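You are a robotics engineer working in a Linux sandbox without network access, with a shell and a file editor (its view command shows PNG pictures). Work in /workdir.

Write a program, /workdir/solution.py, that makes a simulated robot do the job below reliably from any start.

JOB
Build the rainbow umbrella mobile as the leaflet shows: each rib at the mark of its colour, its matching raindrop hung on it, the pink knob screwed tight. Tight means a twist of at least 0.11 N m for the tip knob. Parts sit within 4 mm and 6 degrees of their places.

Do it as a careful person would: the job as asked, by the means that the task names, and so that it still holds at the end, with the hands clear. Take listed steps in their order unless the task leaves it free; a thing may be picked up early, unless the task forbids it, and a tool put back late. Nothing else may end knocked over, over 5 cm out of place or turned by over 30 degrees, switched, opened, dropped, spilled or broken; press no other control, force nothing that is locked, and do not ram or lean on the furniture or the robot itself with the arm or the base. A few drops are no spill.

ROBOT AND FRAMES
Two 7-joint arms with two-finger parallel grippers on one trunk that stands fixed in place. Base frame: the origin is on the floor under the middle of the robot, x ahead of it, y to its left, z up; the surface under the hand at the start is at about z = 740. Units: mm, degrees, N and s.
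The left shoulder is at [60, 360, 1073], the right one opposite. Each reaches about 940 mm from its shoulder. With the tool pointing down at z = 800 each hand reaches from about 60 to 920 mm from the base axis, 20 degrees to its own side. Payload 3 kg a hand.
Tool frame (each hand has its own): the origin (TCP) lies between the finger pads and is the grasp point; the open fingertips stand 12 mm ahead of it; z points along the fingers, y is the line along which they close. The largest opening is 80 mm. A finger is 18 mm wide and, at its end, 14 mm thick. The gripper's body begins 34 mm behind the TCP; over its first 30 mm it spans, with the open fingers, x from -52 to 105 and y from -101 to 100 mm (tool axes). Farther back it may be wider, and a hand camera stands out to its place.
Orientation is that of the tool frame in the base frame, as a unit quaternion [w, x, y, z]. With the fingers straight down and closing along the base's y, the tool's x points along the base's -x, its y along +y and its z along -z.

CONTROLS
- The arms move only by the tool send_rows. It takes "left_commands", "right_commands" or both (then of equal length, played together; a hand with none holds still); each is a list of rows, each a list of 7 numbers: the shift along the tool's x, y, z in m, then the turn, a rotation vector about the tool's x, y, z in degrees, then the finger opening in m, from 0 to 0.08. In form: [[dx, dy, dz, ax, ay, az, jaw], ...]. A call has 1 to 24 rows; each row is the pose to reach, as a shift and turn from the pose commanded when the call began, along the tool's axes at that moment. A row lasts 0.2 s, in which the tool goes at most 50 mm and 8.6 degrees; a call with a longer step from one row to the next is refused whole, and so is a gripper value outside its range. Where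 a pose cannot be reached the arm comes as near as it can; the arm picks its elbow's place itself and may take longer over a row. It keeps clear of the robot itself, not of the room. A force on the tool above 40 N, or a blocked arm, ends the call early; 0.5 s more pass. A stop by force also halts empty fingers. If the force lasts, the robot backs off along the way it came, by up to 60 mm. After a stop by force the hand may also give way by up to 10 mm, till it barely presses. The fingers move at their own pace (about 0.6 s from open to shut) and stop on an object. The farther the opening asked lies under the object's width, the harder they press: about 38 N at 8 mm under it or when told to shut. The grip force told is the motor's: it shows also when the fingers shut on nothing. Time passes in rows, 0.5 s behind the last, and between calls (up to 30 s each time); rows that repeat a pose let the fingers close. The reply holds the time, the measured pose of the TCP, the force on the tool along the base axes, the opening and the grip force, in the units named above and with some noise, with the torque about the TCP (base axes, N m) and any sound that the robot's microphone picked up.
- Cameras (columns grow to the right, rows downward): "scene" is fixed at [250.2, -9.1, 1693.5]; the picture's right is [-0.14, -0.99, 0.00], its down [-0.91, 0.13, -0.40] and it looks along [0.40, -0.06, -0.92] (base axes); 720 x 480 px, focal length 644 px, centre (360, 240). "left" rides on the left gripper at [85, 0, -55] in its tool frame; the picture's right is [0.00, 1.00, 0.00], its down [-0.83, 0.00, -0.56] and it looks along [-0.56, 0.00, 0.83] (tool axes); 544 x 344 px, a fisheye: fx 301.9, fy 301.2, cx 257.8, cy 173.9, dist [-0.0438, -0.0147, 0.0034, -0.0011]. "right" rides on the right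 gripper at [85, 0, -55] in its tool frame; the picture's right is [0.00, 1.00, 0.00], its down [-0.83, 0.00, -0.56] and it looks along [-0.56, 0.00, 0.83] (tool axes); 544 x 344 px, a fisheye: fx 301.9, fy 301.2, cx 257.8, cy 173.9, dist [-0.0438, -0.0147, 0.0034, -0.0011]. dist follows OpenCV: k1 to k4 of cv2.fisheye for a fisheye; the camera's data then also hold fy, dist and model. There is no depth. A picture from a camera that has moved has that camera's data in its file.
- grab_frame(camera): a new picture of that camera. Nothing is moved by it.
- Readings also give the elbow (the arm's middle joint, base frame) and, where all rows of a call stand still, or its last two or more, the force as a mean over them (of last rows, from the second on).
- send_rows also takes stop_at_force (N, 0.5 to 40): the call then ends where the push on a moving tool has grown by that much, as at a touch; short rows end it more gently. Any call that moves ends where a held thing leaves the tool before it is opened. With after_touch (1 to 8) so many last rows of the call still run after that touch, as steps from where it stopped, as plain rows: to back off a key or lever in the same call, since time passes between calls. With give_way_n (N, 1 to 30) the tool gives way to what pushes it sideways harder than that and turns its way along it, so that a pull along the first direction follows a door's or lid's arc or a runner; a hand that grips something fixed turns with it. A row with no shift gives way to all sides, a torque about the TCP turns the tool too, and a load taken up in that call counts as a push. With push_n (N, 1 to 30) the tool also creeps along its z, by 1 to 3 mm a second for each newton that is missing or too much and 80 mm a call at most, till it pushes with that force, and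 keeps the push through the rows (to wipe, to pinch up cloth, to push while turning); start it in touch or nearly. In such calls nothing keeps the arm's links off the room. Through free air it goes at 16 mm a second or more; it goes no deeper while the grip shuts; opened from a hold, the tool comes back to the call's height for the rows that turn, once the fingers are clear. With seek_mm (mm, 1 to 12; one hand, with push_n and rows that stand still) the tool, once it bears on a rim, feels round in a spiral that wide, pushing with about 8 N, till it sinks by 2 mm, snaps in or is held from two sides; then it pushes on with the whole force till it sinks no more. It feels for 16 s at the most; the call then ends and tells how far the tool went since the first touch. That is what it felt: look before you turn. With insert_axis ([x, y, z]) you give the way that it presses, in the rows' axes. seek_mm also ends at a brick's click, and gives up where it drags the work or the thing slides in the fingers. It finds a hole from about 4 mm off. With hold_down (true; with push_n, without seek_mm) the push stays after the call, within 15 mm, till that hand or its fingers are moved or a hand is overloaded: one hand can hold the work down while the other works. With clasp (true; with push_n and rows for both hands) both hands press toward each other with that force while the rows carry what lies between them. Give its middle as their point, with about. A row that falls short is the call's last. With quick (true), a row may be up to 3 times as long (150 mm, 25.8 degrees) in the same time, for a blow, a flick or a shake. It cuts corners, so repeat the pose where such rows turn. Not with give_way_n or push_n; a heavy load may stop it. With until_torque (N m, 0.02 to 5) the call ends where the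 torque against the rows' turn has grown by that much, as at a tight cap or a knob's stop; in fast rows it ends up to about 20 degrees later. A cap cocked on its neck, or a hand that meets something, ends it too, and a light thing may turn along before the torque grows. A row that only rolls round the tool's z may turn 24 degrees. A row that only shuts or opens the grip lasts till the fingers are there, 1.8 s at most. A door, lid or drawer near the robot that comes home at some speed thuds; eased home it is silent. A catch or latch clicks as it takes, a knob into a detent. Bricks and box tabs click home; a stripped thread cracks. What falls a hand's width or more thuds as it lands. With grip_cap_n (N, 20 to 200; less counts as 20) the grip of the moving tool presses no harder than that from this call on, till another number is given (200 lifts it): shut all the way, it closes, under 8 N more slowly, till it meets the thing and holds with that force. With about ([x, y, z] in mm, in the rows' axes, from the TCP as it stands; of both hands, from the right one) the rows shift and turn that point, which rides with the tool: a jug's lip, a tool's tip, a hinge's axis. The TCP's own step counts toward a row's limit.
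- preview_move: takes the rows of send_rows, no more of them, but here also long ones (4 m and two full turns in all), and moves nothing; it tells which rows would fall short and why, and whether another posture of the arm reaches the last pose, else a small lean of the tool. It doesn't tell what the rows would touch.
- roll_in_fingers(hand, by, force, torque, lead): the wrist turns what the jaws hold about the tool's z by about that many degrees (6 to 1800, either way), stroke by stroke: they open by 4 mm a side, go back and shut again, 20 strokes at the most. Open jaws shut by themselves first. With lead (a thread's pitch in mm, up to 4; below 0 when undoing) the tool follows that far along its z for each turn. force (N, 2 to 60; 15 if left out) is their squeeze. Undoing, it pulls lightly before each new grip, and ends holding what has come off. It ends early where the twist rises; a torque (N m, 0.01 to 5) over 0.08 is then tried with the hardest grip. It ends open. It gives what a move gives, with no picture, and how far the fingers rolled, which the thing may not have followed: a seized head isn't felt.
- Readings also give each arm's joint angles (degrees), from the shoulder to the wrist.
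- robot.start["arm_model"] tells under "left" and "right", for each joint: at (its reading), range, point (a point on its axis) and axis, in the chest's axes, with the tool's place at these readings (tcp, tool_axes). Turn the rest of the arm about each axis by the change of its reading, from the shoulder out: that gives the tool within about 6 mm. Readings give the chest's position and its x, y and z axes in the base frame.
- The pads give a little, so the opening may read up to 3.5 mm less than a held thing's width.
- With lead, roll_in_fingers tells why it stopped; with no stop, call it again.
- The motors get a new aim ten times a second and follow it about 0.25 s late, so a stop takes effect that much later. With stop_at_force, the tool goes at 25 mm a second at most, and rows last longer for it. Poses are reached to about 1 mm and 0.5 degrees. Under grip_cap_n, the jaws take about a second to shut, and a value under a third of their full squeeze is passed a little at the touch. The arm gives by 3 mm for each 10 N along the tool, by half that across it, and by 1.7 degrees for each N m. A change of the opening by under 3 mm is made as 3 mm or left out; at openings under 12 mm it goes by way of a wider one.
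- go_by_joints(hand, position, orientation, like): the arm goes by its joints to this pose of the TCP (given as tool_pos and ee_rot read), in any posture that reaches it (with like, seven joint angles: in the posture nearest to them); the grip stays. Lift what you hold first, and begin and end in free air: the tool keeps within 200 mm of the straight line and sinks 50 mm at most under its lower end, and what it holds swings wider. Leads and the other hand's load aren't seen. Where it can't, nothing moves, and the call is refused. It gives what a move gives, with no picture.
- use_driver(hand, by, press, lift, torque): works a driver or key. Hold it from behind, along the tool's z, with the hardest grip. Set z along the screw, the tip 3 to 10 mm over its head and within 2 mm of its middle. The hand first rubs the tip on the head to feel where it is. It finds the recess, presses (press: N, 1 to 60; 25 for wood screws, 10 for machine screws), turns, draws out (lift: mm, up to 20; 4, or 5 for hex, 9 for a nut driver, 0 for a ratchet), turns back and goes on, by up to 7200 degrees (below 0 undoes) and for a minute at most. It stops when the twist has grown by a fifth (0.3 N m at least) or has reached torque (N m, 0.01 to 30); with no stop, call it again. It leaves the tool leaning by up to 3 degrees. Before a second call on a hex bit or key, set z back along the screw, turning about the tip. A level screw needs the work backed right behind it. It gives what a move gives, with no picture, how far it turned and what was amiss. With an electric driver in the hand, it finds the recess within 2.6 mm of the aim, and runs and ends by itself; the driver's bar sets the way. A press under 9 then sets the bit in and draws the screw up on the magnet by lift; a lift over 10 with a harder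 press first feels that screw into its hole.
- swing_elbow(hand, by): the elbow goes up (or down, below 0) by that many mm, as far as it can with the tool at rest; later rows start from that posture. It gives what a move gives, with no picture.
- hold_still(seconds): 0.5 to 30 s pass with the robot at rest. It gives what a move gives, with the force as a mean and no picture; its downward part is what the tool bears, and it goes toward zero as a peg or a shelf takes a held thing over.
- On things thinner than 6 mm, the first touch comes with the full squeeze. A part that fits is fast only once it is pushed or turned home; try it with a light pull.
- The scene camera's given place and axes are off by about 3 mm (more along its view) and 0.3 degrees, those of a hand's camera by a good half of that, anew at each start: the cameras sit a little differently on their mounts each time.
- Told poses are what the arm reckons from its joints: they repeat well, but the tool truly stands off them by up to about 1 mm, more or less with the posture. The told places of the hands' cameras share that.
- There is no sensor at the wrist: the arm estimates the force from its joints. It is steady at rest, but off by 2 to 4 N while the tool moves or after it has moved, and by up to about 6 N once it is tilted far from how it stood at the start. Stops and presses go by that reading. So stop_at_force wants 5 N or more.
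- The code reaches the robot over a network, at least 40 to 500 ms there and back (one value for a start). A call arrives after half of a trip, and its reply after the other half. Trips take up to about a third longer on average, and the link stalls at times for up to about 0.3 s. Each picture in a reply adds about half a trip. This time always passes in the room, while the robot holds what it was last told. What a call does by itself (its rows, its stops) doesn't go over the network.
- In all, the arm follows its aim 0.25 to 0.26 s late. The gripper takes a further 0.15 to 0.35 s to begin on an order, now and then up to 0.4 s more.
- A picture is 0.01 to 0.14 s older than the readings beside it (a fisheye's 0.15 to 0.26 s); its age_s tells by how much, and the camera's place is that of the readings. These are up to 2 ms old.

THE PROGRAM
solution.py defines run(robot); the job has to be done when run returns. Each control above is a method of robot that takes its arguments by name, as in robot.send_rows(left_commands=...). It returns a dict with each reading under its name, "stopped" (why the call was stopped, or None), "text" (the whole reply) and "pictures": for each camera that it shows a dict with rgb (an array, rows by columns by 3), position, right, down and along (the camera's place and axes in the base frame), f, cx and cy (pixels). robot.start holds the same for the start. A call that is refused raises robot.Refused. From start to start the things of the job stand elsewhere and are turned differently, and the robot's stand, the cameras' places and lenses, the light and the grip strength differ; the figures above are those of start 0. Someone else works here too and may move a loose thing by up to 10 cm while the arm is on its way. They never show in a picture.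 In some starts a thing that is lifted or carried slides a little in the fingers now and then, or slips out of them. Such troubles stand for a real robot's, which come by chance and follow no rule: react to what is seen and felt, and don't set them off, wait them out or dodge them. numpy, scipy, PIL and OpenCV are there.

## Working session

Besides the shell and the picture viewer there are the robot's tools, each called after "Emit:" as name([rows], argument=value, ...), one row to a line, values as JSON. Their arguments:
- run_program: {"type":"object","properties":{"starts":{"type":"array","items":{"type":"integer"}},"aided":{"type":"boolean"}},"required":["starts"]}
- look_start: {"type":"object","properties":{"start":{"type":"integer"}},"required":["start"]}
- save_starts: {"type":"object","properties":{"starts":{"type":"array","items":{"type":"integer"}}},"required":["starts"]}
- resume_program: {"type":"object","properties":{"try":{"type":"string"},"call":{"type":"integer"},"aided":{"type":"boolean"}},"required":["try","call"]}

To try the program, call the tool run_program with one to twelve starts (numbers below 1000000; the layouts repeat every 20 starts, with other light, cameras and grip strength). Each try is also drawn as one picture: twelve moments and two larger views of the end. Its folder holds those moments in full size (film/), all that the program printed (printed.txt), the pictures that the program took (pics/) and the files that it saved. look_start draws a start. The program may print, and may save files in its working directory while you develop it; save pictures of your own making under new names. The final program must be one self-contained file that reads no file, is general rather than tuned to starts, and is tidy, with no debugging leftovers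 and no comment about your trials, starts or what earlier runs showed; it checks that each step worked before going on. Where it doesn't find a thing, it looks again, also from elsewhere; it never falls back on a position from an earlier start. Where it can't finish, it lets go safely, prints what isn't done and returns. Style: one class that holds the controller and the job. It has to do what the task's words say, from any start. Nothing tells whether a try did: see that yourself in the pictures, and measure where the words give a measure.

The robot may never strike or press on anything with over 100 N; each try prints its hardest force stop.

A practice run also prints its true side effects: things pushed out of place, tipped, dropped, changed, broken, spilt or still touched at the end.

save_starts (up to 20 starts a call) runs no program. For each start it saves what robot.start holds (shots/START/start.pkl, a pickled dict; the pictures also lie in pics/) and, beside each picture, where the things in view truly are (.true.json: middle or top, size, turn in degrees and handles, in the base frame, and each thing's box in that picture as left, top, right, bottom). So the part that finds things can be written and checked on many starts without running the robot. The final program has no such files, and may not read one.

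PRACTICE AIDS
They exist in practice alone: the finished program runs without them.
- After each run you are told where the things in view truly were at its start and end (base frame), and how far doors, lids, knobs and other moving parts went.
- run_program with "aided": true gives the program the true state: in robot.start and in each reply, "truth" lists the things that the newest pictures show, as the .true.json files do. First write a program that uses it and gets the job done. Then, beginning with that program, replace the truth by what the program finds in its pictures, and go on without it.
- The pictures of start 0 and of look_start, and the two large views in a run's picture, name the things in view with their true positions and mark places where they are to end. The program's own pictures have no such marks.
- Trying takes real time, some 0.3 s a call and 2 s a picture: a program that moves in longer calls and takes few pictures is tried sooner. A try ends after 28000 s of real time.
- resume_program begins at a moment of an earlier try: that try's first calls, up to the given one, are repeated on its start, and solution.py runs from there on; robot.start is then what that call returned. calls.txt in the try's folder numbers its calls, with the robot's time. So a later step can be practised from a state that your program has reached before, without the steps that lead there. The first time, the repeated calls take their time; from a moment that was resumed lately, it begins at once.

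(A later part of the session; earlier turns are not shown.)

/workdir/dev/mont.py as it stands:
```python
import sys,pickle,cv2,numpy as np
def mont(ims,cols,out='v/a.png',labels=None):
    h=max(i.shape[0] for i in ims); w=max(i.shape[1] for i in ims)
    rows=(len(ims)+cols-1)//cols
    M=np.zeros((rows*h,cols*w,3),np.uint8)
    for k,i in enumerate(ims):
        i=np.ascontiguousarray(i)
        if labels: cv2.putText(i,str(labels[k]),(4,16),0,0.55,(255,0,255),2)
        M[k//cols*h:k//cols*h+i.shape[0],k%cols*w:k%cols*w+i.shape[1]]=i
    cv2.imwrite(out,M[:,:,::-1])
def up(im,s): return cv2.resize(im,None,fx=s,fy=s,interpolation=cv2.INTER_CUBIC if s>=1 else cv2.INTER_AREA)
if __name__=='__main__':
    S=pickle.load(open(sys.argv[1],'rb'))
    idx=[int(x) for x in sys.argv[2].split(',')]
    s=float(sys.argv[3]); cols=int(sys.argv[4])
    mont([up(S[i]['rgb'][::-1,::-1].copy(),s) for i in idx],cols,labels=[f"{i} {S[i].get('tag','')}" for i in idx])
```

```bash
cd /workdir && cat dev/L; grep -n "=====\|PRINT" runs/044_start703/log.txt | head -30; awk '/===== mount_rib/{c++} c==1' runs/044_start703/log.txt | cut -c1-190 | head -90
```

```text
#!/bin/bash
# L run from to [width]: log excerpt without fits
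awk "/$2/,/$3/" /workdir/runs/$1/log.txt | grep -v "^   fit\|hardest press\|head pan[^|]*$" | sed "s/{'hand.*like': \[[^]]*\]}//; s/{'stop_at_force': \([0-9]*\).0}/f\1/; s/stopped in row [0-9]* ([a-z]* hand): //; s/ M [-0-9.]* / /; s/  */ /g" | cut -c1-${4:-150}
1:===== survey table
38:===== clear_site knob
51:===== clear_site ring
66:===== set_stand stand
84:===== mount_rib red rib
191:PRINT red rib: the red rib slid in the fingers
318:PRINT red rib: the red rib slid in the fingers
428:PRINT red rib: the red rib slid in the fingers
531:PRINT red rib: the red rib slid in the fingers
635:PRINT red rib: the red rib slid in the fingers
757:PRINT red rib: the red rib slid in the fingers
860:PRINT red rib: the red rib slid in the fingers
969:PRINT red rib: the red rib slid in the fingers
970:===== leave hands
979:PRINT not done: mount rib (red rib, orange rib, yellow rib, green rib, teal rib, blue rib, purple rib)
980:PRINT not done: put ring (ring)
981:PRINT not done: start knob (knob)
982:PRINT not done: tighten knob (knob)
983:PRINT not done: hang raindrop (red raindrop, orange raindrop, yellow raindrop, green raindrop, teal raindrop, blue raindrop, purple raindrop)
984:PRINT not done: inspect (mobile)
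===== mount_rib red rib
#50 send r 3  p [559.8 -37.2 959.8] F [ 0.9  0.3 -0.4] M -0.12 w 37.8 t 104.7 
#51 send r 15  p [ 621.2 -357.7 1009.4] F [1.1 0.4 0.3] M -0.08 w 37.8 t 108.3 
#52 send r 6  p [ 470.1 -357.8 1080.3] F [ 2.1 -0.2  0.1] M -0.05 w 37.8 t 110.1 
#53 send l 14  p [545.6 159.4 960.3] F [-1.2  1.3  0.6] M 0.04 w 18.5 t 113.5 
#54 send l 5  p [545.6 158.9 856.7] F [-0.8  1.5  0.4] M 0.11 w 18.5 t 115.0 
#55 picture left
   fit30 rib 0 x7 v1 d [ 1.13  0.37 -0.09  0.    0.02 -0.11] share 0.96 n 730 at [544.8 143.1 757.2  89.9   0.    0.1]
   fit31 rib 0 x1 v1 d [ 0.16 -0.12 -0.07 -0.16  0.44 -0.13] share 0.96 n 133 at [544.9 143.3 757.1  89.8   0.5  -0. ]
#56 send l 13 {'stop_at_force': 8.0} p [544.8 160.7 805.5] F [-0.6  1.4  0.2] M 0.22 w 18.5 t 118.5 
#57 send l 2  p [544.8 160.7 805.5] F [-0.4  1.3  0.7] M 0.22 w 3.6 t 119.8 
#58 send l 4  p [544.5 161.  830.2] F [-0.8  0.5 -1.8] M -0.21 w 3.6 t 121.2 
#59 send l 7  p [ 544.2  161.5 1008.1] F [-0.6  1.1 -1.4] M 0.01 w 3.6 t 123.2 
#60 send l 15  p [ 516.3  -56.5 1007.5] F [ 0.   1.7 -0.4] M 0.03 w 3.6 t 126.8 
#61 picture left
   fit32 stand None x1 v1 d [ 0.57 -0.83  0.04  0.    0.01 -0.16] share 1.00 n 160 at [ 561.  -36.  828. -166.    0.    0.]
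   fit33 stand None x1 v1 d [ 0.03  0.    0.04  0.    0.01 -0.  ] share 1.00 n 160 at [ 561.   -36.   828.1 -166.     0.     0. ]
   far end [-0.83 -0.   -0.08]
#62 send l 5  p [514.  -53.8 916.7] F [0.5 2.3 0. ] M 0.14 w 3.6 t 128.5 
#63 picture left
   fit34 stand None x1 v1 d [0.67 0.   0.03 0.   0.   0.03] share 1.00 n 181 at [ 560.3  -36.2  828.  -165.9    0.     0. ]
   fit35 stand None x1 v1 d [ 0.03  0.    0.03  0.    0.   -0.  ] share 1.00 n 181 at [ 560.3  -36.2  828.1 -165.9    0.     0. ]
   far end None
#64 send l 5  p [ 514.3  -54.5 1007.3] F [-0.3  1.3 -2.2] M -0.1 w 3.6 t 130.2 
#65 send l 6  p [ 560.2   82.1 1020.2] F [ 0.2  0.2 -0.4] M -0.04 w 3.6 t 132.0 
#66 send r 18  p [ 544.9  -82.3 1095.5] F [ 0.1 -0.8  0. ] M -0.13 w 37.8 t 136.2 
#67 go_b r 0 {'hand': 'right', 'position': [544.9, -82.3, 1095.5], 'orientation': [0.207, -0.676, 0.677, 0.206], 'like': [18.31928549110843, -5.0, 0.0, 125.7, 38.6, 51.3, -89.8]} p [ 545.1  
#68 picture right
#69 send r 18  p [ 620.4 -357.8 1009.8] F [ 1.7 -0.4 -0.1] M -0.09 w 37.8 t 142.1 
#70 send r 6  p [ 469.6 -357.9 1080.1] F [ 1.8 -0.8  0.3] M -0.13 w 37.8 t 143.8 
   fit36 rib 0 x1 v1 d [ 7.79  0.01  2.48 -0.   -5.92 -0.  ] share 0.07 n 10 at [ 552.4   81.9 1017.9 -180.     5.7  180. ]
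   fit37 rib 0 x1 v1 d [ 3.23  0.03 -2.95 -0.   -1.59 -0.  ] share 0.06 n 9 at [ 557.    81.9 1023.3 -180.     1.4  180. ]
   fit38 rib 0 x1 v1 d [-1.36  0.7   0.53 -0.09 20.39  0.02] share 0.78 n 128 at [ 561.6   82.6 1019.8  180.   -20.6  179.9]
   fit39 rib 0 x1 v1 d [-1.36  0.7   0.54 -0.08 10.39  0.04] share 0.79 n 129 at [ 561.6   82.6 1019.8  180.   -10.6  179.9]
   fit40 rib 0 x1 v1 d [-1.34  0.67  0.48 -0.07  0.36  0.05] share 0.78 n 128 at [ 561.5   82.6 1019.8  179.9   -0.6  179.9]
   fit41 rib 0 x1 v1 d [-1.33  0.66  0.45 -0.05 -9.66  0.07] share 0.79 n 129 at [ 561.5   82.6 1019.8  179.9    9.4  179.9]
   fit42 rib 0 x1 v1 d [ -1.36   0.7    0.54  -0.04 -19.61   0.09] share 0.77 n 127 at [ 561.6   82.6 1019.8  179.9   19.4  179.9]
   fit43 rib 0 x1 v1 d [-5.33  0.01 -4.92 -0.   -8.71 -0.  ] share 0.14 n 22 at [ 565.6   81.9 1025.2  180.     8.5  180. ]
   fit44 rib 0 x1 v1 d [-1.24 -0.03  8.18  0.   -1.33  0.  ] share 0.08 n 14 at [ 561.4   81.9 1012.1  180.     1.1 -180. ]
#71 picture left
   far end [0.36 0.   0.04]
#72 send l 6  p [ 511.6  -55.1 1007.5] F [ 0.4  0.9 -0.4] M 0.0 w 3.6 t 145.9 
#73 picture left
   fit45 stand None x1 v1 d [-0.74 -0.17  0.06  0.    0.01 -0.01] share 1.00 n 164 at [ 561.   -35.9  828.1 -165.9    0.     0. ]
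   fit46 stand None x1 v1 d [ 0.03  0.    0.05  0.    0.01 -0.01] share 1.00 n 164 at [ 560.9  -35.9  828.1 -166.     0.     0. ]
   far end None
#74 send l 6  p [ 560.5   83.  1020.4] F [-1.3 -0.8 -0.1] M 0.01 w 3.6 t 147.8 
#75 send r 18  p [ 543.9  -81.8 1095.1] F [ 1.3 -0.5  0.7] M -0.03 w 37.8 t 152.0 
#76 picture right
#77 send r 18  p [ 619.4 -357.6 1008.5] F [ 1.6  0.3 -0.3] M -0.15 w 37.8 t 156.3 
#78 go_b r 0 {'hand': 'right', 'position': [619.4, -357.6, 1008.5], 'orientation': [0.003, 0.002, 1.0, 0.003], 'like': [0.11728842208966654, 6.2, 0.0, 121.1, 3.4, 53.0, -2.0]} p [ 619.7 -357
#79 send r 6  p [ 469.3 -357.9 1080.4] F [ 2.   0.  -0.3] M -0.02 w 37.8 t 159.6 
   fit47 rib 0 x1 v1 d [ 4.67  0.02 -1.88 -0.    6.17  0.  ] share 0.05 n 8 at [ 555.7   82.8 1022.2  180.    -6.1  180. ]
   fit48 rib 0 x1 v1 d [ 5.54 -0.   -1.45  0.   -4.05  0.  ] share 0.08 n 12 at [ 554.9   82.8 1021.7  180.     4.2 -180. ]
   fit49 rib 0 x1 v1 d [-0.6   0.53  0.25 -0.08 19.34  0.01] share 0.77 n 127 at [ 561.    83.3 1020.1 -180.   -19.2  179.9]
   fit50 rib 0 x1 v1 d [-0.6   0.54  0.25 -0.07  9.34  0.02] share 0.77 n 127 at [ 561.    83.3 1020.   180.    -9.2  179.9]
   fit51 rib 0 x1 v1 d [-0.59  0.54  0.25 -0.07 -0.66  0.04] share 0.78 n 128 at [ 561.    83.3 1020.1  180.     0.8  179.9]
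   fit52 rib 0 x1 v1 d [ -0.6    0.54   0.25  -0.06 -10.65   0.05] share 0.77 n 127 at [ 561.    83.3 1020.   179.9   10.8  179.9]
   fit53 rib 0 x1 v1 d [ -0.6    0.53   0.25  -0.04 -20.65   0.06] share 0.77 n 127 at [ 561.    83.3 1020.1  179.9   20.8  179.9]
   fit54 rib 0 x1 v1 d [-2.5   0.02 -0.08 -0.01 -0.97  0.  ] share 0.12 n 19 at [ 562.9   82.8 1020.4  180.     1.1  180. ]
   fit55 rib 0 x1 v1 d [-1.18 -0.08 11.43  0.   -3.62 -0.  ] share 0.08 n 13 at [ 561.6   82.7 1008.9 -180.     3.7 -180. ]
#80 picture left
   far end [1.16 0.   0.13]
#81 send l 6  p [ 513.8  -55.3 1007.8] F [-0.8  2.   0.4] M 0.09 w 3.6 t 161.7 
#82 picture left
   fit56 stand None x1 v1 d [0.11 0.53 0.06 0.   0.   0.03] share 0.98 n 166 at [ 561.   -36.4  828.1 -165.9    0.     0. ]
   fit57 stand None x1 v1 d [ 0.03  0.    0.06  0.    0.   -0.  ] share 0.98 n 166 at [ 560.9  -36.4  828.1 -165.9    0.     0. ]
   far end None
#83 send l 6  p [ 559.1   83.2 1020.6] F [-0.1  0.5  0.4] M -0.02 w 3.6 t 163.7 
#84 send r 18  p [ 545.6  -82.6 1095.5] F [ 0.5 -1.8  1. ] M -0.12 w 37.8 t 167.9 
#85 picture right
#86 send r 18  p [ 619.  -357.9 1010.4] F [1.4 0.6 0.6] M -0.13 w 37.8 t 172.2 
#87 go_b r 0 {'hand': 'right', 'position': [619.0, -357.9, 1010.4], 'orientation': [-0.001, 0.001, 1.0, -0.001], 'like': [0.2580532405853875, 5.9, 0.0, 120.7, 1.8, 53.7, -1.0]} p [ 619.1 -35
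#88 send r 6  p [ 469.3 -357.8 1079.7] F [ 2.5 -0.4  0.7] M -0.02 w 37.8 t 175.1 
   fit58 rib 0 x1 v1 d [-0.69 -0.03  5.95  0.   11.36  0.  ] share 0.08 n 12 at [ 559.7   83.3 1014.7 -179.8  -11.8  179.9]
   fit59 rib 0 x1 v1 d [ 1.43 -0.04  7.2   0.01  1.38 -0.  ] share 0.14 n 22 at [ 557.6   83.3 1013.5 -179.8   -1.8  179.9]
   fit60 rib 0 x1 v1 d [-0.8   0.67 -0.59 -0.08 20.26  0.  ] share 0.80 n 131 at [ 559.9   84.  1021.3 -179.7  -20.7  179.8]
   fit61 rib 0 x1 v1 d [-0.78  0.68 -0.58 -0.08 10.25  0.03] share 0.80 n 131 at [ 559.9   84.  1021.3 -179.8  -10.7  179.8]
   fit62 rib 0 x1 v1 d [-0.79  0.69 -0.57 -0.08  0.26  0.04] share 0.80 n 131 at [ 559.9   84.  1021.3 -179.8   -0.7  179.8]
   fit63 rib 0 x1 v1 d [-0.79  0.68 -0.56 -0.07 -9.73  0.06] share 0.80 n 131 at [ 559.9   84.  1021.3 -179.9    9.3  179.8]
   fit64 rib 0 x1 v1 d [ -0.8    0.68  -0.56  -0.05 -19.73   0.08] share 0.80 n 131 at [ 559.9   84.  1021.3 -179.9   19.3  179.8]
   fit65 rib 0 x1 v1 d [-5.39  0.04 -6.96 -0.01 -8.65  0.  ] share 0.18 n 27 at [ 564.5   83.3 1027.6 -179.8    8.2  179.9]
   fit66 rib 0 x1 v1 d [-1.11 -0.09 10.39  0.01 -6.56 -0.  ] share 0.09 n 14 at [ 560.1   83.2 1010.3 -179.8    6.1  179.9]
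#89 picture left
   far end [0.54 0.   0.06]
#90 send l 6  p [ 512.9  -56.  1007.8] F [-0.7  1.4 -0.6] M -0.06 w 3.6 t 177.2 
#91 picture left
   fit67 stand None x1 v1 d [ 0.2  -0.1   0.05  0.    0.   -0.08] share 1.00 n 164 at [ 560.7  -36.4  828.1 -166.     0.     0. ]
   fit68 stand None x1 v1 d [ 0.03  0.    0.05  0.    0.   -0.  ] share 1.00 n 164 at [ 560.7  -36.4  828.1 -166.     0.     0. ]
   far end None
```

```bash
cd /workdir && awk '/===== start_knob/{c++} c>=1 && c<=3' runs/044_start709/log.txt | cut -c1-230 | head -150
```

```text
===== start_knob knob
#215 send l 3  p [559.9 -33.6 959.8] F [-0.1 -0.1 -0.9] M -0.08 w 49.8 t 425.8 
#216 send l 16  p [ 491.1  340.4 1062.4] F [ 0.1 -2.1 -1.1] M 0.15 w 49.8 t 429.6 
#217 send l 6  p [ 340.7  340.4 1130.3] F [ 1.3 -0.4  0.4] M -0.02 w 49.8 t 431.4 
#218 send r 8  p [ 591.2 -379.5  960. ] F [0.7 0.8 1.6] M -0.14 w 38.0 t 433.7 
#219 send r 6  p [ 591.3 -379.1  806.3] F [0.5 1.5 0.9] M 0.14 w 38.0 t 435.5 
#220 picture right
   fit113 knob 7 x1 v1 d [-1.16 -0.52 -0.06 -0.    0.   -0.  ] share 0.95 n 72 at [ 591.9 -380.5  739.9   90.1    0.    -0. ]
#221 send r 13 {'stop_at_force': 8.0} p [ 592.6 -380.8  755.7] F [1.3 1.2 1.4] M 0.03 w 38.0 t 439.0 
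#222 send r 2  p [ 592.6 -380.9  755.7] F [1.3 1.1 1.4] M 0.03 w 25.1 t 440.4 
#223 send r 7  p [ 591.2 -381.5  960. ] F [0.4 1.2 0.1] M -0.11 w 25.1 t 442.5 
#224 send r 10  p [559.2 -34.2 960.2] F [-0.1  0.   0.7] M -0.2 w 25.1 t 445.1 
#225 picture right
   fit114 stand None x9 v1 d [ 0.56  0.25  0.3  -0.07  0.08 -0.17] share 0.69 n 561 at [ 560.   -35.2  828.3 -111.5    0.1   -0.1]
   fit115 stand None x1 v1 d [ 0.84  0.61 -0.04 -0.    0.    0.05] share 0.64 n 23 at [ 560.3  -36.2  828.3 -111.4    0.1   -0.1]
   fit116 knob 7 x1 v1 d [ 1.91 -1.08 -0.03  0.01 -1.38 -0.  ] share 0.64 n 42 at [ 560.4  -36.   960.2  -85.5    1.5 -179.8]
#226 send r 3  p [560.8 -35.5 948.2] F [0.1 0.8 2.2] M 0.11 w 25.1 t 446.7 
#227 picture right
   fit117 stand None x9 v1 d [-0.93 -0.86  0.38 -0.1   0.09 -0.05] share 0.71 n 543 at [ 559.8  -35.   828.4 -111.5    0.1   -0.1]
   fit118 stand None x1 v1 d [ 0.55  0.01 -0.02 -0.    0.    0.05] share 0.61 n 19 at [ 559.6  -35.5  828.4 -111.4    0.1   -0.1]
   fit119 knob 7 x1 v1 d [ 1.9  -0.83  0.01  0.   -2.27 -0.  ] share 0.59 n 39 at [561.8 -37.3 948.2 -85.5   1.9 180. ]
#228 send r 7 {'stop_at_force': 8.0} p [559.3 -35.3 927.6] F [1.1 0.6 1.8] M 0.13 w 25.1 t 449.1 
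#229 send r 3  p [559.6 -34.5 927.5] F [-0.1  0.9  1.2] M 0.07 w 25.1 t 450.4 
#230 send r 11 {'stop_at_force': 7.0} p [559.2 -34.4 920.2] F [-2.7  0.3 -2.7] M 0.16 w 25.1 t 453.2 STOP stopped in row 10 (right hand): the force on the tool changed by as much as was asked; the
#231 roll r 0 {'hand': 'right', 'by': 360, 'force': 15.0, 'lead': 1.2} p [561.6 -34.  919.9] F [0.9 1.8 1.8] M 0.0 w 0.0 t 473.9 STOP the grip shut on nothing
     text: heard: thud | fingers rolled: 190.0 | strokes: 2
#232 send r 2  p [561.6 -34.  919.9] F [0.8 1.7 1.6] M -0.01 w 41.9 t 475.5 
#233 send r 6  p [561.1 -33.9 965.1] F [-0.3  1.2 -1.6] M -0.32 w 41.9 t 477.4 
#234 send r 4  p [561.2 -34.1 965. ] F [-0.5  1.6 -1. ] M -0.02 w 41.9 t 478.8 
#235 send r 4  p [560.  -34.7 960.1] F [1.4 0.8 1.4] M -0.32 w 41.9 t 480.2 
#236 picture right
   fit120 stand None x9 v1 d [-0.26  0.58  0.28 -0.05  0.09 -0.08] share 0.73 n 548 at [ 560.5  -35.   828.3 -111.6    0.1   -0.1]
   fit121 stand None x1 v1 d [ 0.69 -0.   -0.03 -0.    0.   -0.05] share 0.53 n 19 at [ 560.2  -35.6  828.3 -111.6    0.1   -0.1]
   fit122 knob 7 x1 v1 d [-0.  0.  0. -0.  0.  0.] share 0.00 n 0 at [ 560.5  -35.1  904.7 -111.6    0.1   -0.1]
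PRINT knob: the knob is not on the stud
#237 send r 18  p [526.7 -10.8 964.6] F [1.9 0.3 0.1] M -0.15 w 79.9 t 484.8 
#238 picture right
#239 send r 12  p [530.7 -62.5 964.9] F [1.3 1.6 0.3] M -0.06 w 79.9 t 488.1 
#240 picture right
#241 send r 12  p [580.5 -67.9 965. ] F [-0.4  1.6  1.2] M -0.1 w 79.9 t 491.3 
#242 picture right
#243 send r 12  p [595.6 -19.4 965. ] F [0.5 0.4 0.3] M -0.06 w 79.9 t 494.6 
#244 picture right
   fit123 knob 7 x1 v4 d [-3.19  0.33  0.02 -0.   -0.    0.  ] share 0.30 n 42 at [566.8  46.3 740.    0.   -0.   -0. ]
   fit124 knob 7 x1 v4 d [ 0.  0.  0.  0.  0. -0.] share 0.00 n 0 at [ 628. -144.  740.   -0.    0.    0.]
   fit125 knob 7 x1 v4 d [ 0.  0.  0.  0.  0. -0.] share 0.00 n 0 at [608.  -8. 740.  -0.   0.   0.]
   fit126 knob 7 x1 v4 d [ 0.  0.  0.  0.  0. -0.] share 0.00 n 0 at [588. -38. 740.  -0.   0.   0.]
   fit127 knob 7 x1 v4 d [ 0.  0.  0. -0.  0.  0.] share 0.00 n 0 at [ 560.5  -35.1  903.3 -111.6    0.1   -0.1]
#245 send r 14  p [ 608.9 -201.1  989.2] F [0.6 2.6 0.3] M -0.14 w 79.9 t 498.6 
#246 send r 13  p [ 620.2 -356.1 1009.5] F [-0.1  1.7 -0.2] M -0.08 w 79.9 t 501.9 
#247 send r 6  p [ 470.4 -356.4 1079.7] F [1.3 0.6 0.8] M 0.07 w 79.9 t 503.7 
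#248 send l 11  p [ 585.1   59.6 1060. ] F [ 0.7  0.5 -0.2] M 0.02 w 79.9 t 506.5 
#249 picture left
#250 send l 6  p [ 664.5   60.2 1059.6] F [ 0.8 -2.6 -0.2] M -0.15 w 79.9 t 508.6 
#251 picture left
#252 send l 10  p [ 490.5  340.4 1060.8] F [ 0.2 -1.9 -0.2] M 0.02 w 79.9 t 511.5 
#253 send l 6  p [ 339.9  339.2 1129.9] F [ 1.8 -0.4 -0.3] M 0.0 w 79.9 t 513.3 
#254 send r 6  p [ 584.9 -279.5 1059.3] F [0.2 0.5 0.4] M 0.05 w 79.9 t 515.1 
#255 picture right
#256 send r 6  p [ 664.7 -279.8 1060.1] F [ 0.2 -1.   0.8] M -0.2 w 79.9 t 517.2 
#257 picture right
   fit128 knob 7 x1 v4 d [ 0.6   4.63  0.   -0.    0.    0.  ] share 0.48 n 53 at [564.6  46.6 740.    0.    0.   -0. ]
   fit129 knob 7 x1 v4 d [ 0.68 12.66  0.01 -0.    0.   -0.  ] share 0.40 n 61 at [584.7 396.7 740.   -0.    0.   -0. ]
   fit130 knob 7 x1 v4 d [ 0.  0.  0.  0.  0. -0.] share 0.00 n 0 at [ 568. -124.  740.   -0.    0.    0.]
   fit131 knob 7 x1 v4 d [ 0.  0.  0.  0.  0. -0.] share 0.00 n 0 at [ 658. -292.  740.   -0.    0.    0.]
   fit132 knob 7 x1 v4 d [ 0.  0.  0. -0.  0.  0.] share 0.00 n 0 at [ 560.5  -35.1  903.3 -111.6    0.1   -0.1]
#258 send r 6  p [ 619.5 -356.6 1011.3] F [1.5 1.3 0.4] M -0.19 w 79.9 t 519.7 
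#259 go_b r 0 {'hand': 'right', 'position': [619.5, -356.6, 1011.3], 'orientation': [0.0, 0.0, 1.0, -0.003], 'like': [0.4771966205788429, 5.9, 0.0, 120.7, 1.5, 53.7, -0.6]} p [ 619.4 -357.1 1011.7] F [0.7 0.5 1. ] M -0.12 w 79.9 t
#260 send r 6  p [ 469.3 -356.2 1079.1] F [2.3 1.  0.1] M 0.04 w 79.9 t 522.8 
#261 send l 14  p [ 481.8  173.3 1041.2] F [-0.6 -0.3  0.3] M 0.13 w 79.9 t 526.3 
#262 send l 13  p [601.8  31.9 965.1] F [-0.3  0.7 -0.4] M 0.14 w 79.9 t 529.5 
#263 picture left
#264 send l 12  p [585.2  80.4 965.1] F [ 0.7 -0.3 -0.4] M -0.03 w 79.9 t 532.8 
#265 picture left
#266 send l 12  p [535.1  73.8 965. ] F [ 0.6 -0.2 -1. ] M -0.05 w 79.9 t 536.0 
#267 go_b l 0 {'hand': 'left', 'position': [535.1, 73.8, 965.0], 'orientation': [0.001, 0.358, 0.934, 0.0], 'like': [31.072345528160284, 9.2, 0.0, 124.3, 4.4, 47.1, -14.0]} p [535.4  74.3 965.1] F [-0.4 -0.6 -1.1] M -0.05 w 79.9 t
#268 picture left
#269 send l 12  p [532.6  21.9 964.8] F [ 1.3  1.3 -0.1] M -0.05 w 79.9 t 540.8 
#270 picture left
   fit133 knob 7 x1 v4 d [-1.91 -0.66  0.03 -0.    0.    0.  ] share 0.42 n 113 at [566.1  47.3 740.    0.    0.   -0. ]
   fit134 knob 7 x1 v4 d [ 9.36  6.65  0.02 -0.    0.   -0.  ] share 0.17 n 27 at [569.4 360.7 740.   -0.    0.   -0. ]
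   fit135 knob 7 x1 v4 d [-5.69  2.05  0.01 -0.    0.    0.  ] share 0.28 n 25 at [596.3 360.1 740.    0.    0.   -0. ]
   fit136 knob 7 x1 v4 d [  9.67 -22.24  -0.04   0.     0.    -0.  ] share 0.16 n 25 at [569.7 361.8 740.   -0.    0.    0. ]
   fit137 knob 7 x1 v4 d [ 0.  0.  0. -0. -0. -0.] share 0.00 n 0 at [ 560.5  -35.1  903.3 -111.6    0.1   -0.1]
PRINT knob: the knob was not found
#271 send l 16  p [568.2  26.6 965.4] F [ 0.  -1.  -0.5] M 0.14 w 79.9 t 545.4 
#272 send l 16  p [602.2  31.2 965.3] F [-0.9 -0.6 -0.9] M 0.07 w 79.9 t 549.2 
#273 go_b l 0 {'hand': 'left', 'position': [602.2, 31.2, 965.3], 'orientation': [0.003, 0.982, -0.191, 0.002], 'like': [31.15267942143977, 22.4, 0.0, 106.4, -10.6, 52.9, -164.0]} p [602.5  31.2 965.8] F [ 0.1 -0.7 -1. ] M 0.06 w 7
#274 picture left
#275 send l 12  p [585.4  80.  965.1] F [ 0.4 -1.8 -0.6] M 0.04 w 79.9 t 553.8 
#276 picture left
#277 send l 12  p [535.3  73.7 964.8] F [ 1.7  0.3 -1.5] M -0.08 w 79.9 t 557.0 
#278 picture left
#279 send l 12  p [532.8  22.2 964.8] F [ 0.5  0.4 -0.4] M 0.1 w 79.9 t 560.3 
#280 go_b l 0 {'hand': 'left', 'position': [532.8, 22.2, 964.8], 'orientation': [-0.001, -0.327, 0.945, 0.0], 'like': [35.510798188643776, 13.3, 0.0, 118.4, 4.8, 49.0, 70.4]} p [532.6  22.3 964.5] F [ 1.4 -0.4  0. ] M -0.03 w 79.9
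#281 picture left
   fit138 knob 7 x1 v4 d [-2.16  1.18  0.05 -0.    0.    0.  ] share 0.38 n 104 at [565.8  47.2 740.1   0.    0.   -0. ]
   fit139 knob 7 x1 v4 d [ 8.35  9.99  0.02 -0.    0.    0.  ] share 0.16 n 26 at [568.4 360.  740.    0.    0.   -0. ]
   fit140 knob 7 x1 v4 d [ 6.74  4.06  0.   -0.    0.    0.  ] share 0.21 n 20 at [608.7 360.1 740.    0.    0.   -0. ]
   fit141 knob 7 x1 v4 d [  8.83 -18.5   -0.03   0.     0.    -0.  ] share 0.16 n 25 at [568.8 361.5 740.   -0.    0.    0. ]
   fit142 knob 7 x1 v4 d [ 0.  0.  0. -0. -0. -0.] share 0.00 n 0 at [ 560.5  -35.1  903.3 -111.6    0.1   -0.1]
#282 send l 7  p [ 499.9  155.5 1059.9] F [ 0.8 -0.8 -0.6] M 0.06 w 79.9 t 564.4 
#283 picture left
#284 send l 6  p [ 580.4  154.1 1060.3] F [ 0.1 -2.5 -0.2] M -0.09 w 79.9 t 566.5 
#285 picture left
#286 send l 7  p [ 488.8  339.5 1060.4] F [ 1.  -0.8 -0.9] M 0.05 w 79.9 t 568.7 
#287 send l 6  p [ 339.2  339.8 1129.3] F [ 1.5 -0.8 -0.7] M -0.1 w 79.9 t 570.5 
#288 send r 6  p [ 499.5 -184.8 1059.6] F [ 0.6 -0.3  0.8] M -0.04 w 79.9 t 572.4 
#289 picture right
#290 send r 6  p [ 580.8 -184.9 1060.4] F [-0.8 -0.5  0.9] M -0.11 w 79.9 t 574.5 
#291 picture right
   fit143 knob 7 x1 v4 d [-2.59 -0.52  0.01  0.   -0.   -0.  ] share 0.49 n 70 at [567.4  43.5 740.   -0.   -0.    0. ]
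   fit144 knob 7 x1 v4 d [ 6.2  27.72  0.02 -0.   -0.    0.  ] share 0.41 n 101 at [586.2 411.7 740.    0.   -0.   -0. ]
   fit145 knob 7 x1 v4 d [0. 0. 0. 0. 0. 0.] share 0.00 n 0 at [ 662. -296.  740.   -0.    0.   -0.]
   fit146 knob 7 x1 v4 d [-4.29  4.31 -0.01 -0.   -0.   -0.  ] share 0.00 n 0 at [ 613.7 -173.7  740.    -0.    -0.    -0. ]
   fit147 knob 7 x1 v4 d [ 0.  0.  0. -0. -0. -0.] share 0.00 n 0 at [ 560.5  -35.1  903.3 -111.6    0.1   -0.1]
#292 send r 7  p [ 618.7 -357.4 1009.7] F [0.8 1.5 0.6] M 0.04 w 79.9 t 577.3 
#293 send r 6  p [ 469.5 -355.7 1080.3] F [0.2 1.1 0.7] M -0.17 w 79.9 t 579.1 
#294 send l 12  p [ 496.3  385.5 1039.2] F [-0.8 -0.9 -0.3] M 0.03 w 79.9 t 582.2 
#295 send l 11  p [625.1 423.4 964.7] F [-0.1 -1.   0. ] M -0.07 w 79.9 t 585.0 
#296 go_b l 0 {'hand': 'left', 'position': [625.1, 423.4, 964.7], 'orientation': [-0.002, 0.991, 0.137, -0.002], 'like': [-6.319111356406728, 18.0, 0.0, 120.5, 18.5, 50.3, -183.4]} p [625.6 423.3 964.8] F [ 0.6 -0.7 -1.6] M 0.05 w
#297 picture left
#298 send l 12  p [581.7 451.4 964.4] F [ 0.  -1.6 -0.1] M 0.11 w 79.9 t 590.2 
#299 go_b l 0 {'hand': 'left', 'position': [581.7, 451.4, 964.4], 'orientation': [0.001, 0.672, 0.741, 0.002], 'like': [-9.917244097644378, 5.2, 0.0, 129.6, 2.4, 45.4, -96.0]} p [581.7 451.4 964.2] F [-0.2 -1.6 -0.4] M 0.08 w 79.9
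#300 picture left
#301 send l 12  p [546.2 414.7 965.2] F [ 1.  -0.3 -0.2] M 0.05 w 79.9 t 594.9 
#302 picture left
#303 send l 12  p [577.3 373.1 964.8] F [-0.5  0.2 -0.7] M -0.05 w 79.9 t 598.1 
#304 picture left
   fit148 knob 7 x1 v4 d [-3.13  2.44 -0.01 -0.    0.   -0.  ] share 0.72 n 131 at [564.9  40.4 740.   -0.    0.   -0. ]
   fit149 knob 7 x1 v4 d [ -3.05 -27.11   0.06   0.    -0.    -0.  ] share 0.69 n 127 at [564.9  40.9 740.1  -0.   -0.    0. ]
   fit150 knob 7 x1 v4 d [ 0.  0.  0.  0.  0. -0.] share 0.00 n 0 at [554. 248. 740.   0.   0.   0.]
   fit151 knob 7 x1 v4 d [-1.75 10.    0.01 -0.    0.   -0.  ] share 0.05 n 15 at [580.2 394.  740.   -0.    0.   -0. ]
   fit152 knob 7 x1 v4 d [ 0.  0.  0. -0.  0. -0.] share 0.00 n 0 at [ 560.5  -35.1  903.3 -111.6    0.1   -0.1]
#305 send l 12  p [ 489.   339.6 1060.4] F [ 0.7  0.  -1.3] M 0.06 w 79.9 t 605.2 
#306 send l 6  p [ 339.3  340.6 1129.1] F [ 0.3 -0.4  0.1] M -0.01 w 79.9 t 607.0 
#307 send r 11  p [559.6 -34.5 962.6] F [ 1.  -0.1  1.2] M -0.2 w 18.8 t 609.9 
#308 go_b r 0 {'hand': 'right', 'position': [559.6, -34.5, 962.6], 'orientation': [-0.002, 0.057, 0.998, 0.002], 'like': [32.972239292058745, 16.2, 0.0, 115.2, -6.8, 49.8, 44.1]} p [559.6 -34.7 962.6] F [0.7 1.5 0.9] M -0.02 w 18.
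#309 picture right
   fit153 stand None x9 v1 d [ 0.42  0.4   0.27 -0.03  0.04  0.07] share 0.81 n 674 at [ 560.7  -35.5  828.3 -111.5    0.    -0. ]
   fit154 stand None x1 v1 d [ 0.1  -0.68 -0.04  0.    0.   -0.13] share 0.89 n 32 at [ 560.   -35.4  828.2 -111.6    0.    -0. ]
#310 send r 13 {'stop_at_force': 8.0} p [559.7 -34.9 912.7] F [0.3 1.6 1.6] M 0.07 w 18.8 t 614.8 
#311 send r 2  p [559.8 -35.2 911.7] F [-0.8  2.9  1.1] M 0.24 w 5.3 t 617.0 
#312 send r 4  p [559.9 -35.1 919.9] F [-0.2  1.1 -8.9] M 0.01 w 5.3 t 618.5 
#313 send r 12 {'stop_at_force': 10.0} p [610.6 -63.6 918.5] F [-0.6  1.7 -6.3] M 0.01 w 5.3 t 621.6 
#314 send r 11 {'stop_at_force': 10.0} p [651.7 -86.9 918.4] F [ 0.  2. -8.] M 0.07 w 5.3 t 624.4 
#315 send r 5  p [651.1 -86.5 911.9] F [-0.5  0.7 -5.6] M 0.04 w 5.3 t 626.8 
#316 send r 2  p [651.4 -86.5 910.9] F [-0.1  0.5  0.8] M 0.02 w 29.4 t 628.3 
#317 send r 7  p [651.7 -86.9 970.9] F [-0.5 -0.1 -0.4] M -0.13 w 29.4 t 630.3 
#318 picture right
```

```bash
cd /workdir && cat dev/rp.py | head -40; ls runs/044_start703/pics | head -30; cat src/2_vision.py
```

```text
"""offline replay of a recorded run through the current solution.py: rp.load(run) -> namespace with _FITS"""
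import sys,pickle; sys.path.insert(0,'dev')
from mont import *
def load(run,upto=None,src='solution.py'):
    G={}; exec(open(src).read(),G)
    rec=pickle.load(open(f'runs/{run}/rec.pkl','rb'))[:upto]
    class Dead:
        Refused=RuntimeError
        def __getattr__(s,n): raise EOFError
    try: (G.get('experiment') or G['_run0'])(G['Spy'](Dead(),rec))
    except Exception as e: print('replay ended:',repr(e)[:200])
    G['rec']=rec
    return G
def overlay(G,v,items,others=(),s=3,pad=20,reach=2,size=None):
    im=up(np.clip(v['rgb'],0,255).astype(np.uint8),s); P=[]
    for it in items:
        pts,sl,off,w=G['match_edges'](v,it,reach,[*v['hands'],*others,*(m for m in items if m is not it)])
        if not len(pts): continue
        px=G['project'](v,pts); P.append(px)
        for p,o,k in zip(px,off,w):
            c=(0,255,0) if k>0 and abs(o)<1 else (255,255,0) if k>0 else (255,0,255)
            cv2.circle(im,tuple(int(round(a*16)) for a in (p+0.5)*s-0.5),16,c,-1,cv2.LINE_AA,4)
    if P:
        P=np.vstack(P); lo=np.maximum(P.min(0)-pad,0); hi=P.max(0)+pad
        im=im[int(lo[1]*s):int(hi[1]*s),int(lo[0]*s):int(hi[0]*s)]
    if size: im=im[:size[1],:size[0]]
    return im[::-1,::-1].copy()
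def show(G,ids,cols=3,s=3,**kw):
    ims=[];lab=[]
    for i in ids:
        f=G['_FITS'][i]; items=[{**it,'pose':f['out'][0]@it['pose']} for it in f['items']]
        for v in f['views']:
            ims.append(overlay(G,v,items,f['others'],s,**kw)); lab.append(f"{i} {f['out'][1]:.2f}")
    mont(ims,cols,labels=lab)
def pics(run,ids=None,cols=3,s=1):
    rec=pickle.load(open(f'runs/{run}/rec.pkl','rb'))
    P=[(i,r[2]['pictures'][r[1]['camera']]['rgb']) for i,r in enumerate(rec) if r[0]=='grab_frame' and (ids is None or i in ids)]
    mont([up(p[::-1,::-1].copy(),s) for i,p in P],cols,labels=[i for i,p in P])
if __name__=='__main__':
    a=sys.argv
000_left.json
000_left.png
000_right.json
000_right.png
000_scene.json
000_scene.png
005_left.json
005_left.png
007_left.json
007_left.png
012_right.json
012_right.png
014_right.json
014_right.png
018_right.json
018_right.png
036_right.json
036_right.png
052_right.json
052_right.png
064_right.json
064_right.png
072_left.json
072_left.png
079_left.json
079_left.png
082_left.json
082_left.png
088_right.json
088_right.png


# ------------------------------------------------------------------ pictures
# A view is a white-balanced picture with its lens and the poses of its camera and its hand.
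# A thing is a dict with a shape, a pose and a tone (a colour's index, PINK or DARK).

CAMERA = shift(85.0, 0.0, -54.65) @ turn(y=-34.25) @ turn(z=90.0)      # in the tool frame


def thing(form, pose, tone=None):
    return {"shape": form, "pose": pose, "tone": tone}


def project(view, points):
    """Pixel places of points in a fisheye picture."""
    x, y, z = np.moveaxis(carry(inv(view["pose"]), points), -1, 0)
    radius = np.maximum(np.hypot(x, y), 1e-9)
    angle = np.minimum(np.arctan2(radius, z), 1.3)
    scale = angle * np.polyval([*view["dist"][::-1], 1.0], angle ** 2) / radius
    return np.stack([x * scale, y * scale], -1) * view["focal"] + view["centre"]


def in_picture(view, pixels, border=4):
    size = np.array(view["rgb"].shape[1::-1])
    return ((pixels > border) & (pixels < size - 1 - border)).all(-1) \
        & (norm(pixels - view["centre"], axis=-1) < 292)


def sample(image, pixels, how=cv2.INTER_LINEAR):
    return cv2.remap(image, pixels.astype(np.float32), None, how, borderMode=cv2.BORDER_REPLICATE)


def hidden(points, eye, things):
    """Which points lie behind the solids of these things, seen from `eye`."""
    behind = np.zeros(len(points), bool)
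    for item in things:
        for pose, low, high, cells in item["shape"]["solids"]:
            back = inv(item["pose"] @ pose)
            start, end = carry(back, points), carry(back, eye)
            if np.all((end > low) & (end < high)):
                continue
            ray = end - start + 1e-9
            a, b = (low - start) / ray, (high - start) / ray
            enter = np.maximum(np.minimum(a, b).max(1), 0.0)
            leave = np.minimum(np.maximum(a, b).min(1), 1.0)
            hit = np.flatnonzero((enter < leave) & ~behind)
            if cells is not None and len(hit):
                parts = np.linspace(enter[hit], leave[hit], 14, axis=1)[..., None]
                inside = start[hit, None] + parts * ray[hit, None]
                index = np.round((inside - low) * 4).astype(int)
                hit = hit[cells[index[..., 2], index[..., 0]].any(1)]
            behind[hit] = True
    return behind


def hue_and_saturation(rgb):
    hsv = cv2.cvtColor(np.clip(rgb, 1.0, None).astype(np.float32), cv2.COLOR_RGB2HSV)
    return hsv[..., 0], hsv[..., 1]


def likeness(rgb, tone):
    """From 0 to 1: how well colours match the hue of a tone."""
    hue, saturation = hue_and_saturation(rgb)
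    width = np.array([16.0, 11.0, 13.0, 35.0, 25.0, 22.0, 28.0, 22.0])[tone]
    return np.exp(-(wrap(hue - HUES[tone]) / width) ** 2) * np.clip((saturation - 0.12) / 0.25, 0, 1)


def white_balance(rgb):
    """The colour of the bright, nearly grey and unclipped part of a picture."""
    pixels = cv2.GaussianBlur(rgb.astype(np.float32), (0, 0), 1.0).reshape(-1, 3)
    pixels = pixels[(pixels.max(1) < 250) & (pixels.min(1) > 0.65 * pixels.max(1))]
    pixels = pixels[pixels.min(1) >= np.percentile(pixels.min(1), 60)]
    return np.median(pixels / pixels.mean(1, keepdims=True), 0)


# ------------------------------------------------------------------ fitting outlines

def match_edges(view, item, reach, others):
    """Looks for a thing's outline within `reach` pixels of where its pose puts it.

    Gives the outline's visible points, the pixels by which each moves across the edge for a mm,
    the distance to the edge found and that edge's weight (0 where there is none).
    """
    form, pose, eye = item["shape"], item["pose"], spot(view["pose"])
    edges = form["edges"] @ pose[:3, :3].T
    edges[:, 0] += spot(pose)
    sight = eye - edges[:, 0]
    keep = (edges[:, 2] * sight).sum(1) * (edges[:, 3] * sight).sum(1) < 0
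    keep &= in_picture(view, project(view, edges[:, 0]))
    keep[keep] = ~hidden(edges[keep, 0] + 0.35 * unit(edges[keep, 4]), eye, [item, *others])
    points, tones = edges[keep, 0], np.broadcast_to(form.get("tones", item["tone"]), len(keep))[keep]
    if not len(points):
        return points, points, np.zeros(0), np.zeros(0)
    pixels = project(view, points)
    slope = np.stack([project(view, points + 0.1 * axis) - pixels for axis in np.eye(3)], 2) * 10
    ahead = unit(np.einsum("nij,nj->ni", slope, edges[keep, 1]))
    across = ahead[:, ::-1] * [1, -1]
    across *= np.sign(np.einsum("ni,nij,nj->n", across, slope, edges[keep, 4]))[:, None]

    steps = np.arange(-reach - 2.0, reach + 2.01, 0.5)
    line = pixels[:, None] + steps[:, None] * across[:, None]
    profile = np.mean([sample(view["rgb"], line + k * ahead[:, None], cv2.INTER_CUBIC)
                       for k in (-0.8, 0.0, 0.8)], 0)
    strength = norm(profile[:, 4:-1] - profile[:, 1:-4], axis=2)
    strength = (strength[:, 1:] + strength[:, :-1]) / 2
    inner, outer = profile[:, :-6], profile[:, 6:]
    dark, tint = (tones == DARK)[:, None], np.minimum(tones, PINK)[:, None]
    darker = (outer.sum(2) - inner.sum(2)) / np.maximum(outer.sum(2), 30.0)
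    fitting = np.where(dark, np.clip(2.5 * darker, 0, 1),
                       np.clip(likeness(inner, tint) - 0.8 * likeness(outer, tint), 0, 1))[:, 1:-1]
    before, here, after = strength[:, :-2], strength[:, 1:-1], strength[:, 2:]
    steps = steps[4:-4]
    score = np.sqrt(here) * fitting * ((here >= before) & (here > after) & (here > 7) & (fitting > 0.15))
    best = (score * (1 - 0.5 * (steps / reach) ** 2)).argmax(1)
    at = np.arange(len(best)), best
    bend = np.minimum(before[at] - 2 * here[at] + after[at], -1e-6)
    offset = steps[best] + np.clip(0.25 * (before[at] - after[at]) / bend, -0.25, 0.25)
    return points, np.einsum("ni,nij->nj", across, slope), offset, np.minimum(score[at] / 3.5, 1.0)


def fit(views, items, slack, others=(), reaches=(6, 4, 2.5, 2), frame=None):
    """Moves things as one body till their outlines lie on the edges in the views.

    `slack` tells how far off the six coordinates of `frame` (else of the first thing) may be.
    Gives the motion in the base frame, the share of the outline found and the points found.
    """
    frame = items[0]["pose"] if frame is None else frame
    stiffness = np.diag(1.0 / np.square(slack))
    step, motion, share, found = np.zeros(6), np.eye(4), 0.0, 0
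    for reach in reaches:
        moved = [{**item, "pose": motion @ item["pose"]} for item in items]
        matches = [match_edges(view, item, reach,
                               [*view["hands"], *others, *(m for m in moved if m is not item)])
                   for view in views for item in moved]
        points, slopes, offsets, weights = (np.concatenate(part) for part in zip(*matches))
        if np.count_nonzero(weights) < 8:
            return motion, 0.0, 0
        now = motion @ frame
        rows = np.hstack([slopes @ now[:3, :3],
                          np.radians(np.cross(points - spot(now), slopes) @ now[:3, :3])])
        change = np.zeros(6)
        for scale in np.geomspace(reach, max(0.5, reach / 4), 8):
            weight = weights / (1 + ((offsets - rows @ change) / scale) ** 2) ** 2
            change = np.linalg.solve(rows.T @ (rows * weight[:, None]) + stiffness,
                                     rows.T @ (weight * offsets) - stiffness @ step)
        step = untwist(twist(step) @ twist(change))
        motion = frame @ twist(step) @ inv(frame)
        found = np.count_nonzero((weights > 0) & (abs(offsets - rows @ change) < 1.0))
        share = found / len(points)
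    return motion, share, found


def far_end_shift(view, item):
    """The shift that puts the far end of a held flat part where the hand's camera sees it, if it does."""
    points, slopes, offsets, weights = match_edges(view, item, 9, [])
    across = abs(unit(slopes) @ view["tool"][:3, 1]) < 0.5
    rows = project(view, points)[:, 1]
    end = across & (rows < rows[across].min(initial=1000.0) + 1.5) & (weights > 0.2)
    if np.count_nonzero(end) < 3:
        return None
    return np.median(slopes[end] * (offsets[end] / norm(slopes[end], axis=1) ** 2)[:, None], 0)


# ------------------------------------------------------------------ searching the table

CELL = 2.0
GRID = np.stack(np.meshgrid(np.arange(280, 960, CELL), np.arange(-660, 420, CELL), indexing="ij"), -1)


def plan(view, height):
    """The picture laid out on a level plane, and where it shows that plane."""
    points = np.dstack([GRID, np.full(GRID.shape[:2], height)])
    pixels, sparse = project(view, points), points[2::4, 2::4]
    behind = hidden(sparse.reshape(-1, 3), spot(view["pose"]), view["hands"]).reshape(sparse.shape[:2])
    behind = cv2.resize(cv2.dilate(behind.astype(np.uint8), np.ones((3, 3))), GRID.shape[1::-1])
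    return sample(view["rgb"], pixels), in_picture(view, pixels) & (behind == 0)


def paleness(views, height):
    """Near 0 where some view shows bare table, well below it on dark or coloured things."""
    layers = []
    for view in views:
        rgb, seen = plan(view, height)
        level = np.log(np.maximum(rgb.min(2), 12.0))
        layers.append(np.where(seen, level - np.percentile(level[seen], 75), np.nan))
    return np.array(layers)


def stencil(mask):
    return (mask / mask.sum()).astype(np.float32)


def offsets_within(radius):
    return np.mgrid[-radius:radius + 1:CELL, -radius:radius + 1:CELL]


def smooth(image, kernel):
    return cv2.filter2D(image.astype(np.float32), -1, kernel.astype(np.float32))


def peaks(score, count, area=True, apart=30):
    """The cells with the highest scores, some way apart."""
    score, cells = np.where(area, score, -np.inf), []
    for _ in range(count):
        cells.append(np.unravel_index(score.argmax(), score.shape))
        score[norm(GRID - GRID[cells[-1]], axis=2) < apart] = -np.inf
    return cells


def rack_guesses(views, form):
    """Dark oblongs of a rack's size with pale table on all four sides."""
    pale = np.nan_to_num(np.fmax.reduce(paleness(views, TABLE + RACK_HEIGHT)), nan=-0.6)
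    half, (x, y), scores = form["solids"][0][2], offsets_within(150), []
    yaws = np.arange(-18, 19, 3)
    for yaw in np.radians(yaws):
        u, v = x * np.cos(yaw) + y * np.sin(yaw), y * np.cos(yaw) - x * np.sin(yaw)
        sides = []
        for a, b, length, width in ((u, v, half[0], half[1]), (v, u, half[1], half[0])):
            for sign in (-1, 1):
                band = (abs(b) < width) & (abs(sign * a - length) < 12)
                sides.append(smooth(pale, stencil(band & (sign * a > length))
                                    - stencil(band & (sign * a < length))))
        scores.append(np.mean(sides, 0) + np.min(sides, 0))
    return [shift(*GRID[cell], TABLE + RACK_HEIGHT) @ turn(z=yaws[np.argmax(scores, 0)[cell]])
            for cell in peaks(np.max(scores, 0), 3)]


def tone_maps(views, height):
    """For each tone, how well the views agree that there is something of it at this height."""
    total, count = 0.0, 0
    for view in views:
        rgb, seen = plan(view, height)
        total, count = total + seen * likeness(rgb, np.arange(8)[:, None, None]), count + seen
    return (total / np.maximum(count, min(2, len(views)))).astype(np.float32)


def pattern_guesses(probes, height, area):
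    """Level poses that bring each probe (a map, x, y) onto a high value of its map."""
    best, yaws = np.full(GRID.shape[:2], -np.inf), np.zeros(GRID.shape[:2])
    for yaw in range(0, 360, 5):
        score = sum(np.roll(layer, -np.int32(np.round(carry(turn(z=yaw), (x, y, 0))[:2] / CELL)), (0, 1))
                    for layer, x, y in probes)
        yaws[score > best] = yaw
        best = np.maximum(best, score)
    return [shift(*GRID[cell], height) @ turn(z=yaws[cell]) for cell in peaks(best, 4, area, 12)]


def stand_guesses(views, area, ribs):
    """Poses at which the hub's marks and the mounted ribs show their colours."""
    probes = []
    for height, radii in ((0, (100, 108)), (20, (50, 84)), (44, (20, 54))):
        maps = [cv2.GaussianBlur(layer, (0, 0), 1.0) for layer in tone_maps(views, HUB_TOP + height)]
        places = [(k, radius, 0) for k in ribs for radius in radii]
        places += [(k, 33, side) for k in range(7) for side in (-14, 14) if height == 0]
        probes += [(maps[k], *carry(turn(z=k * SECTOR + side), (radius, 0, 0))[:2])
                   for k, radius, side in places]
    return pattern_guesses(probes, HUB_TOP, area)


def ring_guesses(views, area):
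    """Dark grey discs with pale table all round."""
    x, y = offsets_within(34)
    radius, angle = np.hypot(x, y), np.degrees(np.arctan2(y, x))
    pale = np.nan_to_num(np.fmax.reduce(paleness(views, TABLE + RING_HEIGHT / 2)), nan=-0.6)
    round_it = [smooth(pale, stencil((abs(radius - 27) < 5) & (abs(wrap(angle - a)) < 30)))
                for a in range(0, 360, 60)]
    score = np.sort(round_it, 0)[1] - smooth(pale, stencil(abs(radius - 11) < 5))
    return [shift(*GRID[cell], TABLE) for cell in peaks(score, 8, area)]


def knob_guesses(views, area):
    """Pink blobs."""
    radius = np.hypot(*offsets_within(30))
    score = smooth(tone_maps(views, TABLE + 12)[PINK], stencil(radius < 11) - stencil(abs(radius - 25) < 4))
    return [shift(*GRID[cell], TABLE) for cell in peaks(score, 4, area)]


def face_tones(views, item, others):
    """How well the visible face of a flat part matches each of the seven colours."""
    outline = item["shape"]["skin"] * [1, 0, 1]
    middle = outline.mean(0) + [0, 0, 12]
    points, votes = carry(item["pose"], middle + 0.75 * (outline - middle)), []
    for view in views:
        pixels = project(view, points)
        seen = in_picture(view, pixels) & ~hidden(points, spot(view["pose"]), [*view["hands"], *others])
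        if seen.any():
            votes.append(likeness(sample(view["rgb"], pixels[None, seen]), np.arange(7)[:, None]))
    return np.hstack(votes).mean(1) if votes else np.zeros(7)


def tumbled_guesses(views, item, twins, area):
    """Poses, turned any way, in which a flat part covers the patches of its colour that aren't its twins'."""
    patches = []
    for view in views:
        strong = np.clip((hue_and_saturation(view["rgb"])[1] - 0.3) / 0.2, 0, 1)
        patch = 1.6 * np.minimum(1.5 * strong * likeness(view["rgb"], item["tone"]), 1.0) - 0.6
        for twin in twins:
            pixels = project(view, carry(twin["pose"], twin["shape"]["skin"]))
            hull = cv2.convexHull(np.int32(pixels))
            cv2.polylines(cv2.fillConvexPoly(patch, hull, 0.0), [hull], True, 0.0, 7)
        patches.append({**view, "rgb": patch.astype(np.float32)})
    _, low, _, cells = item["shape"]["solids"][0]
    z, x = np.nonzero(cells[10::20, 10::20])
    face = np.stack([low[0] + 2.5 + 5 * x, 0 * x, low[2] + 2.5 + 5 * z], 1)
    face = face[::len(face) // 120 + 1]
    middle = face.mean(0)

    def cover(turns, places, blur):
        points = np.einsum("nij,kj->nki", turns.as_matrix(), face - middle) + places[:, None]
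        score = -0.05 * len(views) * np.maximum(TABLE - points[..., 2].min(1), 0.0)
        for view in patches:
            pixels = project(view, points)
            values = sample(cv2.GaussianBlur(view["rgb"], (0, 0), blur), pixels) * in_picture(view, pixels)
            score += values.mean(1) * (0.1 + abs((turns.apply([0, 1, 0]) * unit(spot(view["pose"]) - places)).sum(1)))
        return score

    heights = TABLE + np.array([2.0, 20.0, 45.0, 80.0])
    blobs = [sum(cv2.GaussianBlur(np.maximum(values, 0) * seen, (0, 0), 5.0)
                 for values, seen in (plan(view, height) for view in patches)) for height in heights]
    chance, guesses = np.random.default_rng(0), []
    for cell in peaks(np.max(blobs, 0), 2, area, 50):
        start = np.r_[GRID[cell], heights[np.argmax(blobs, 0)[cell]]]
        turns = Rotation.from_quat(chance.normal(size=(2400, 4)))
        places = start + chance.normal(size=(2400, 3)) * 9.0
        for size, groups in zip(np.geomspace(12.0, 1.0, 10), (60, 60, 40, 30, 20, 15, 10, 8, 6, 4)):
            score = cover(turns, places, 0.5 + size / 4)
            kept = []
            for k in np.argsort(-score)[:600]:
                if len(kept) < groups and (not kept or (turns[kept] * turns[k].inv()).magnitude().min() > 0.4):
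                    kept.append(k)
            parents = np.repeat(kept, 900 // len(kept))
            noise = chance.normal(size=(len(parents), 6)) * size * (np.diff(parents, prepend=-1) == 0)[:, None]
            winners = turns[kept], places[kept]
            turns = Rotation.from_rotvec(noise[:, :3], degrees=True) * turns[parents]
            places = places[parents] + 0.5 * noise[:, 3:]
        guesses += [shift(*place) @ turn(*rotation.as_rotvec(degrees=True)) @ shift(*-middle)
                    for rotation, place in zip(*winners)]
    return guesses
```

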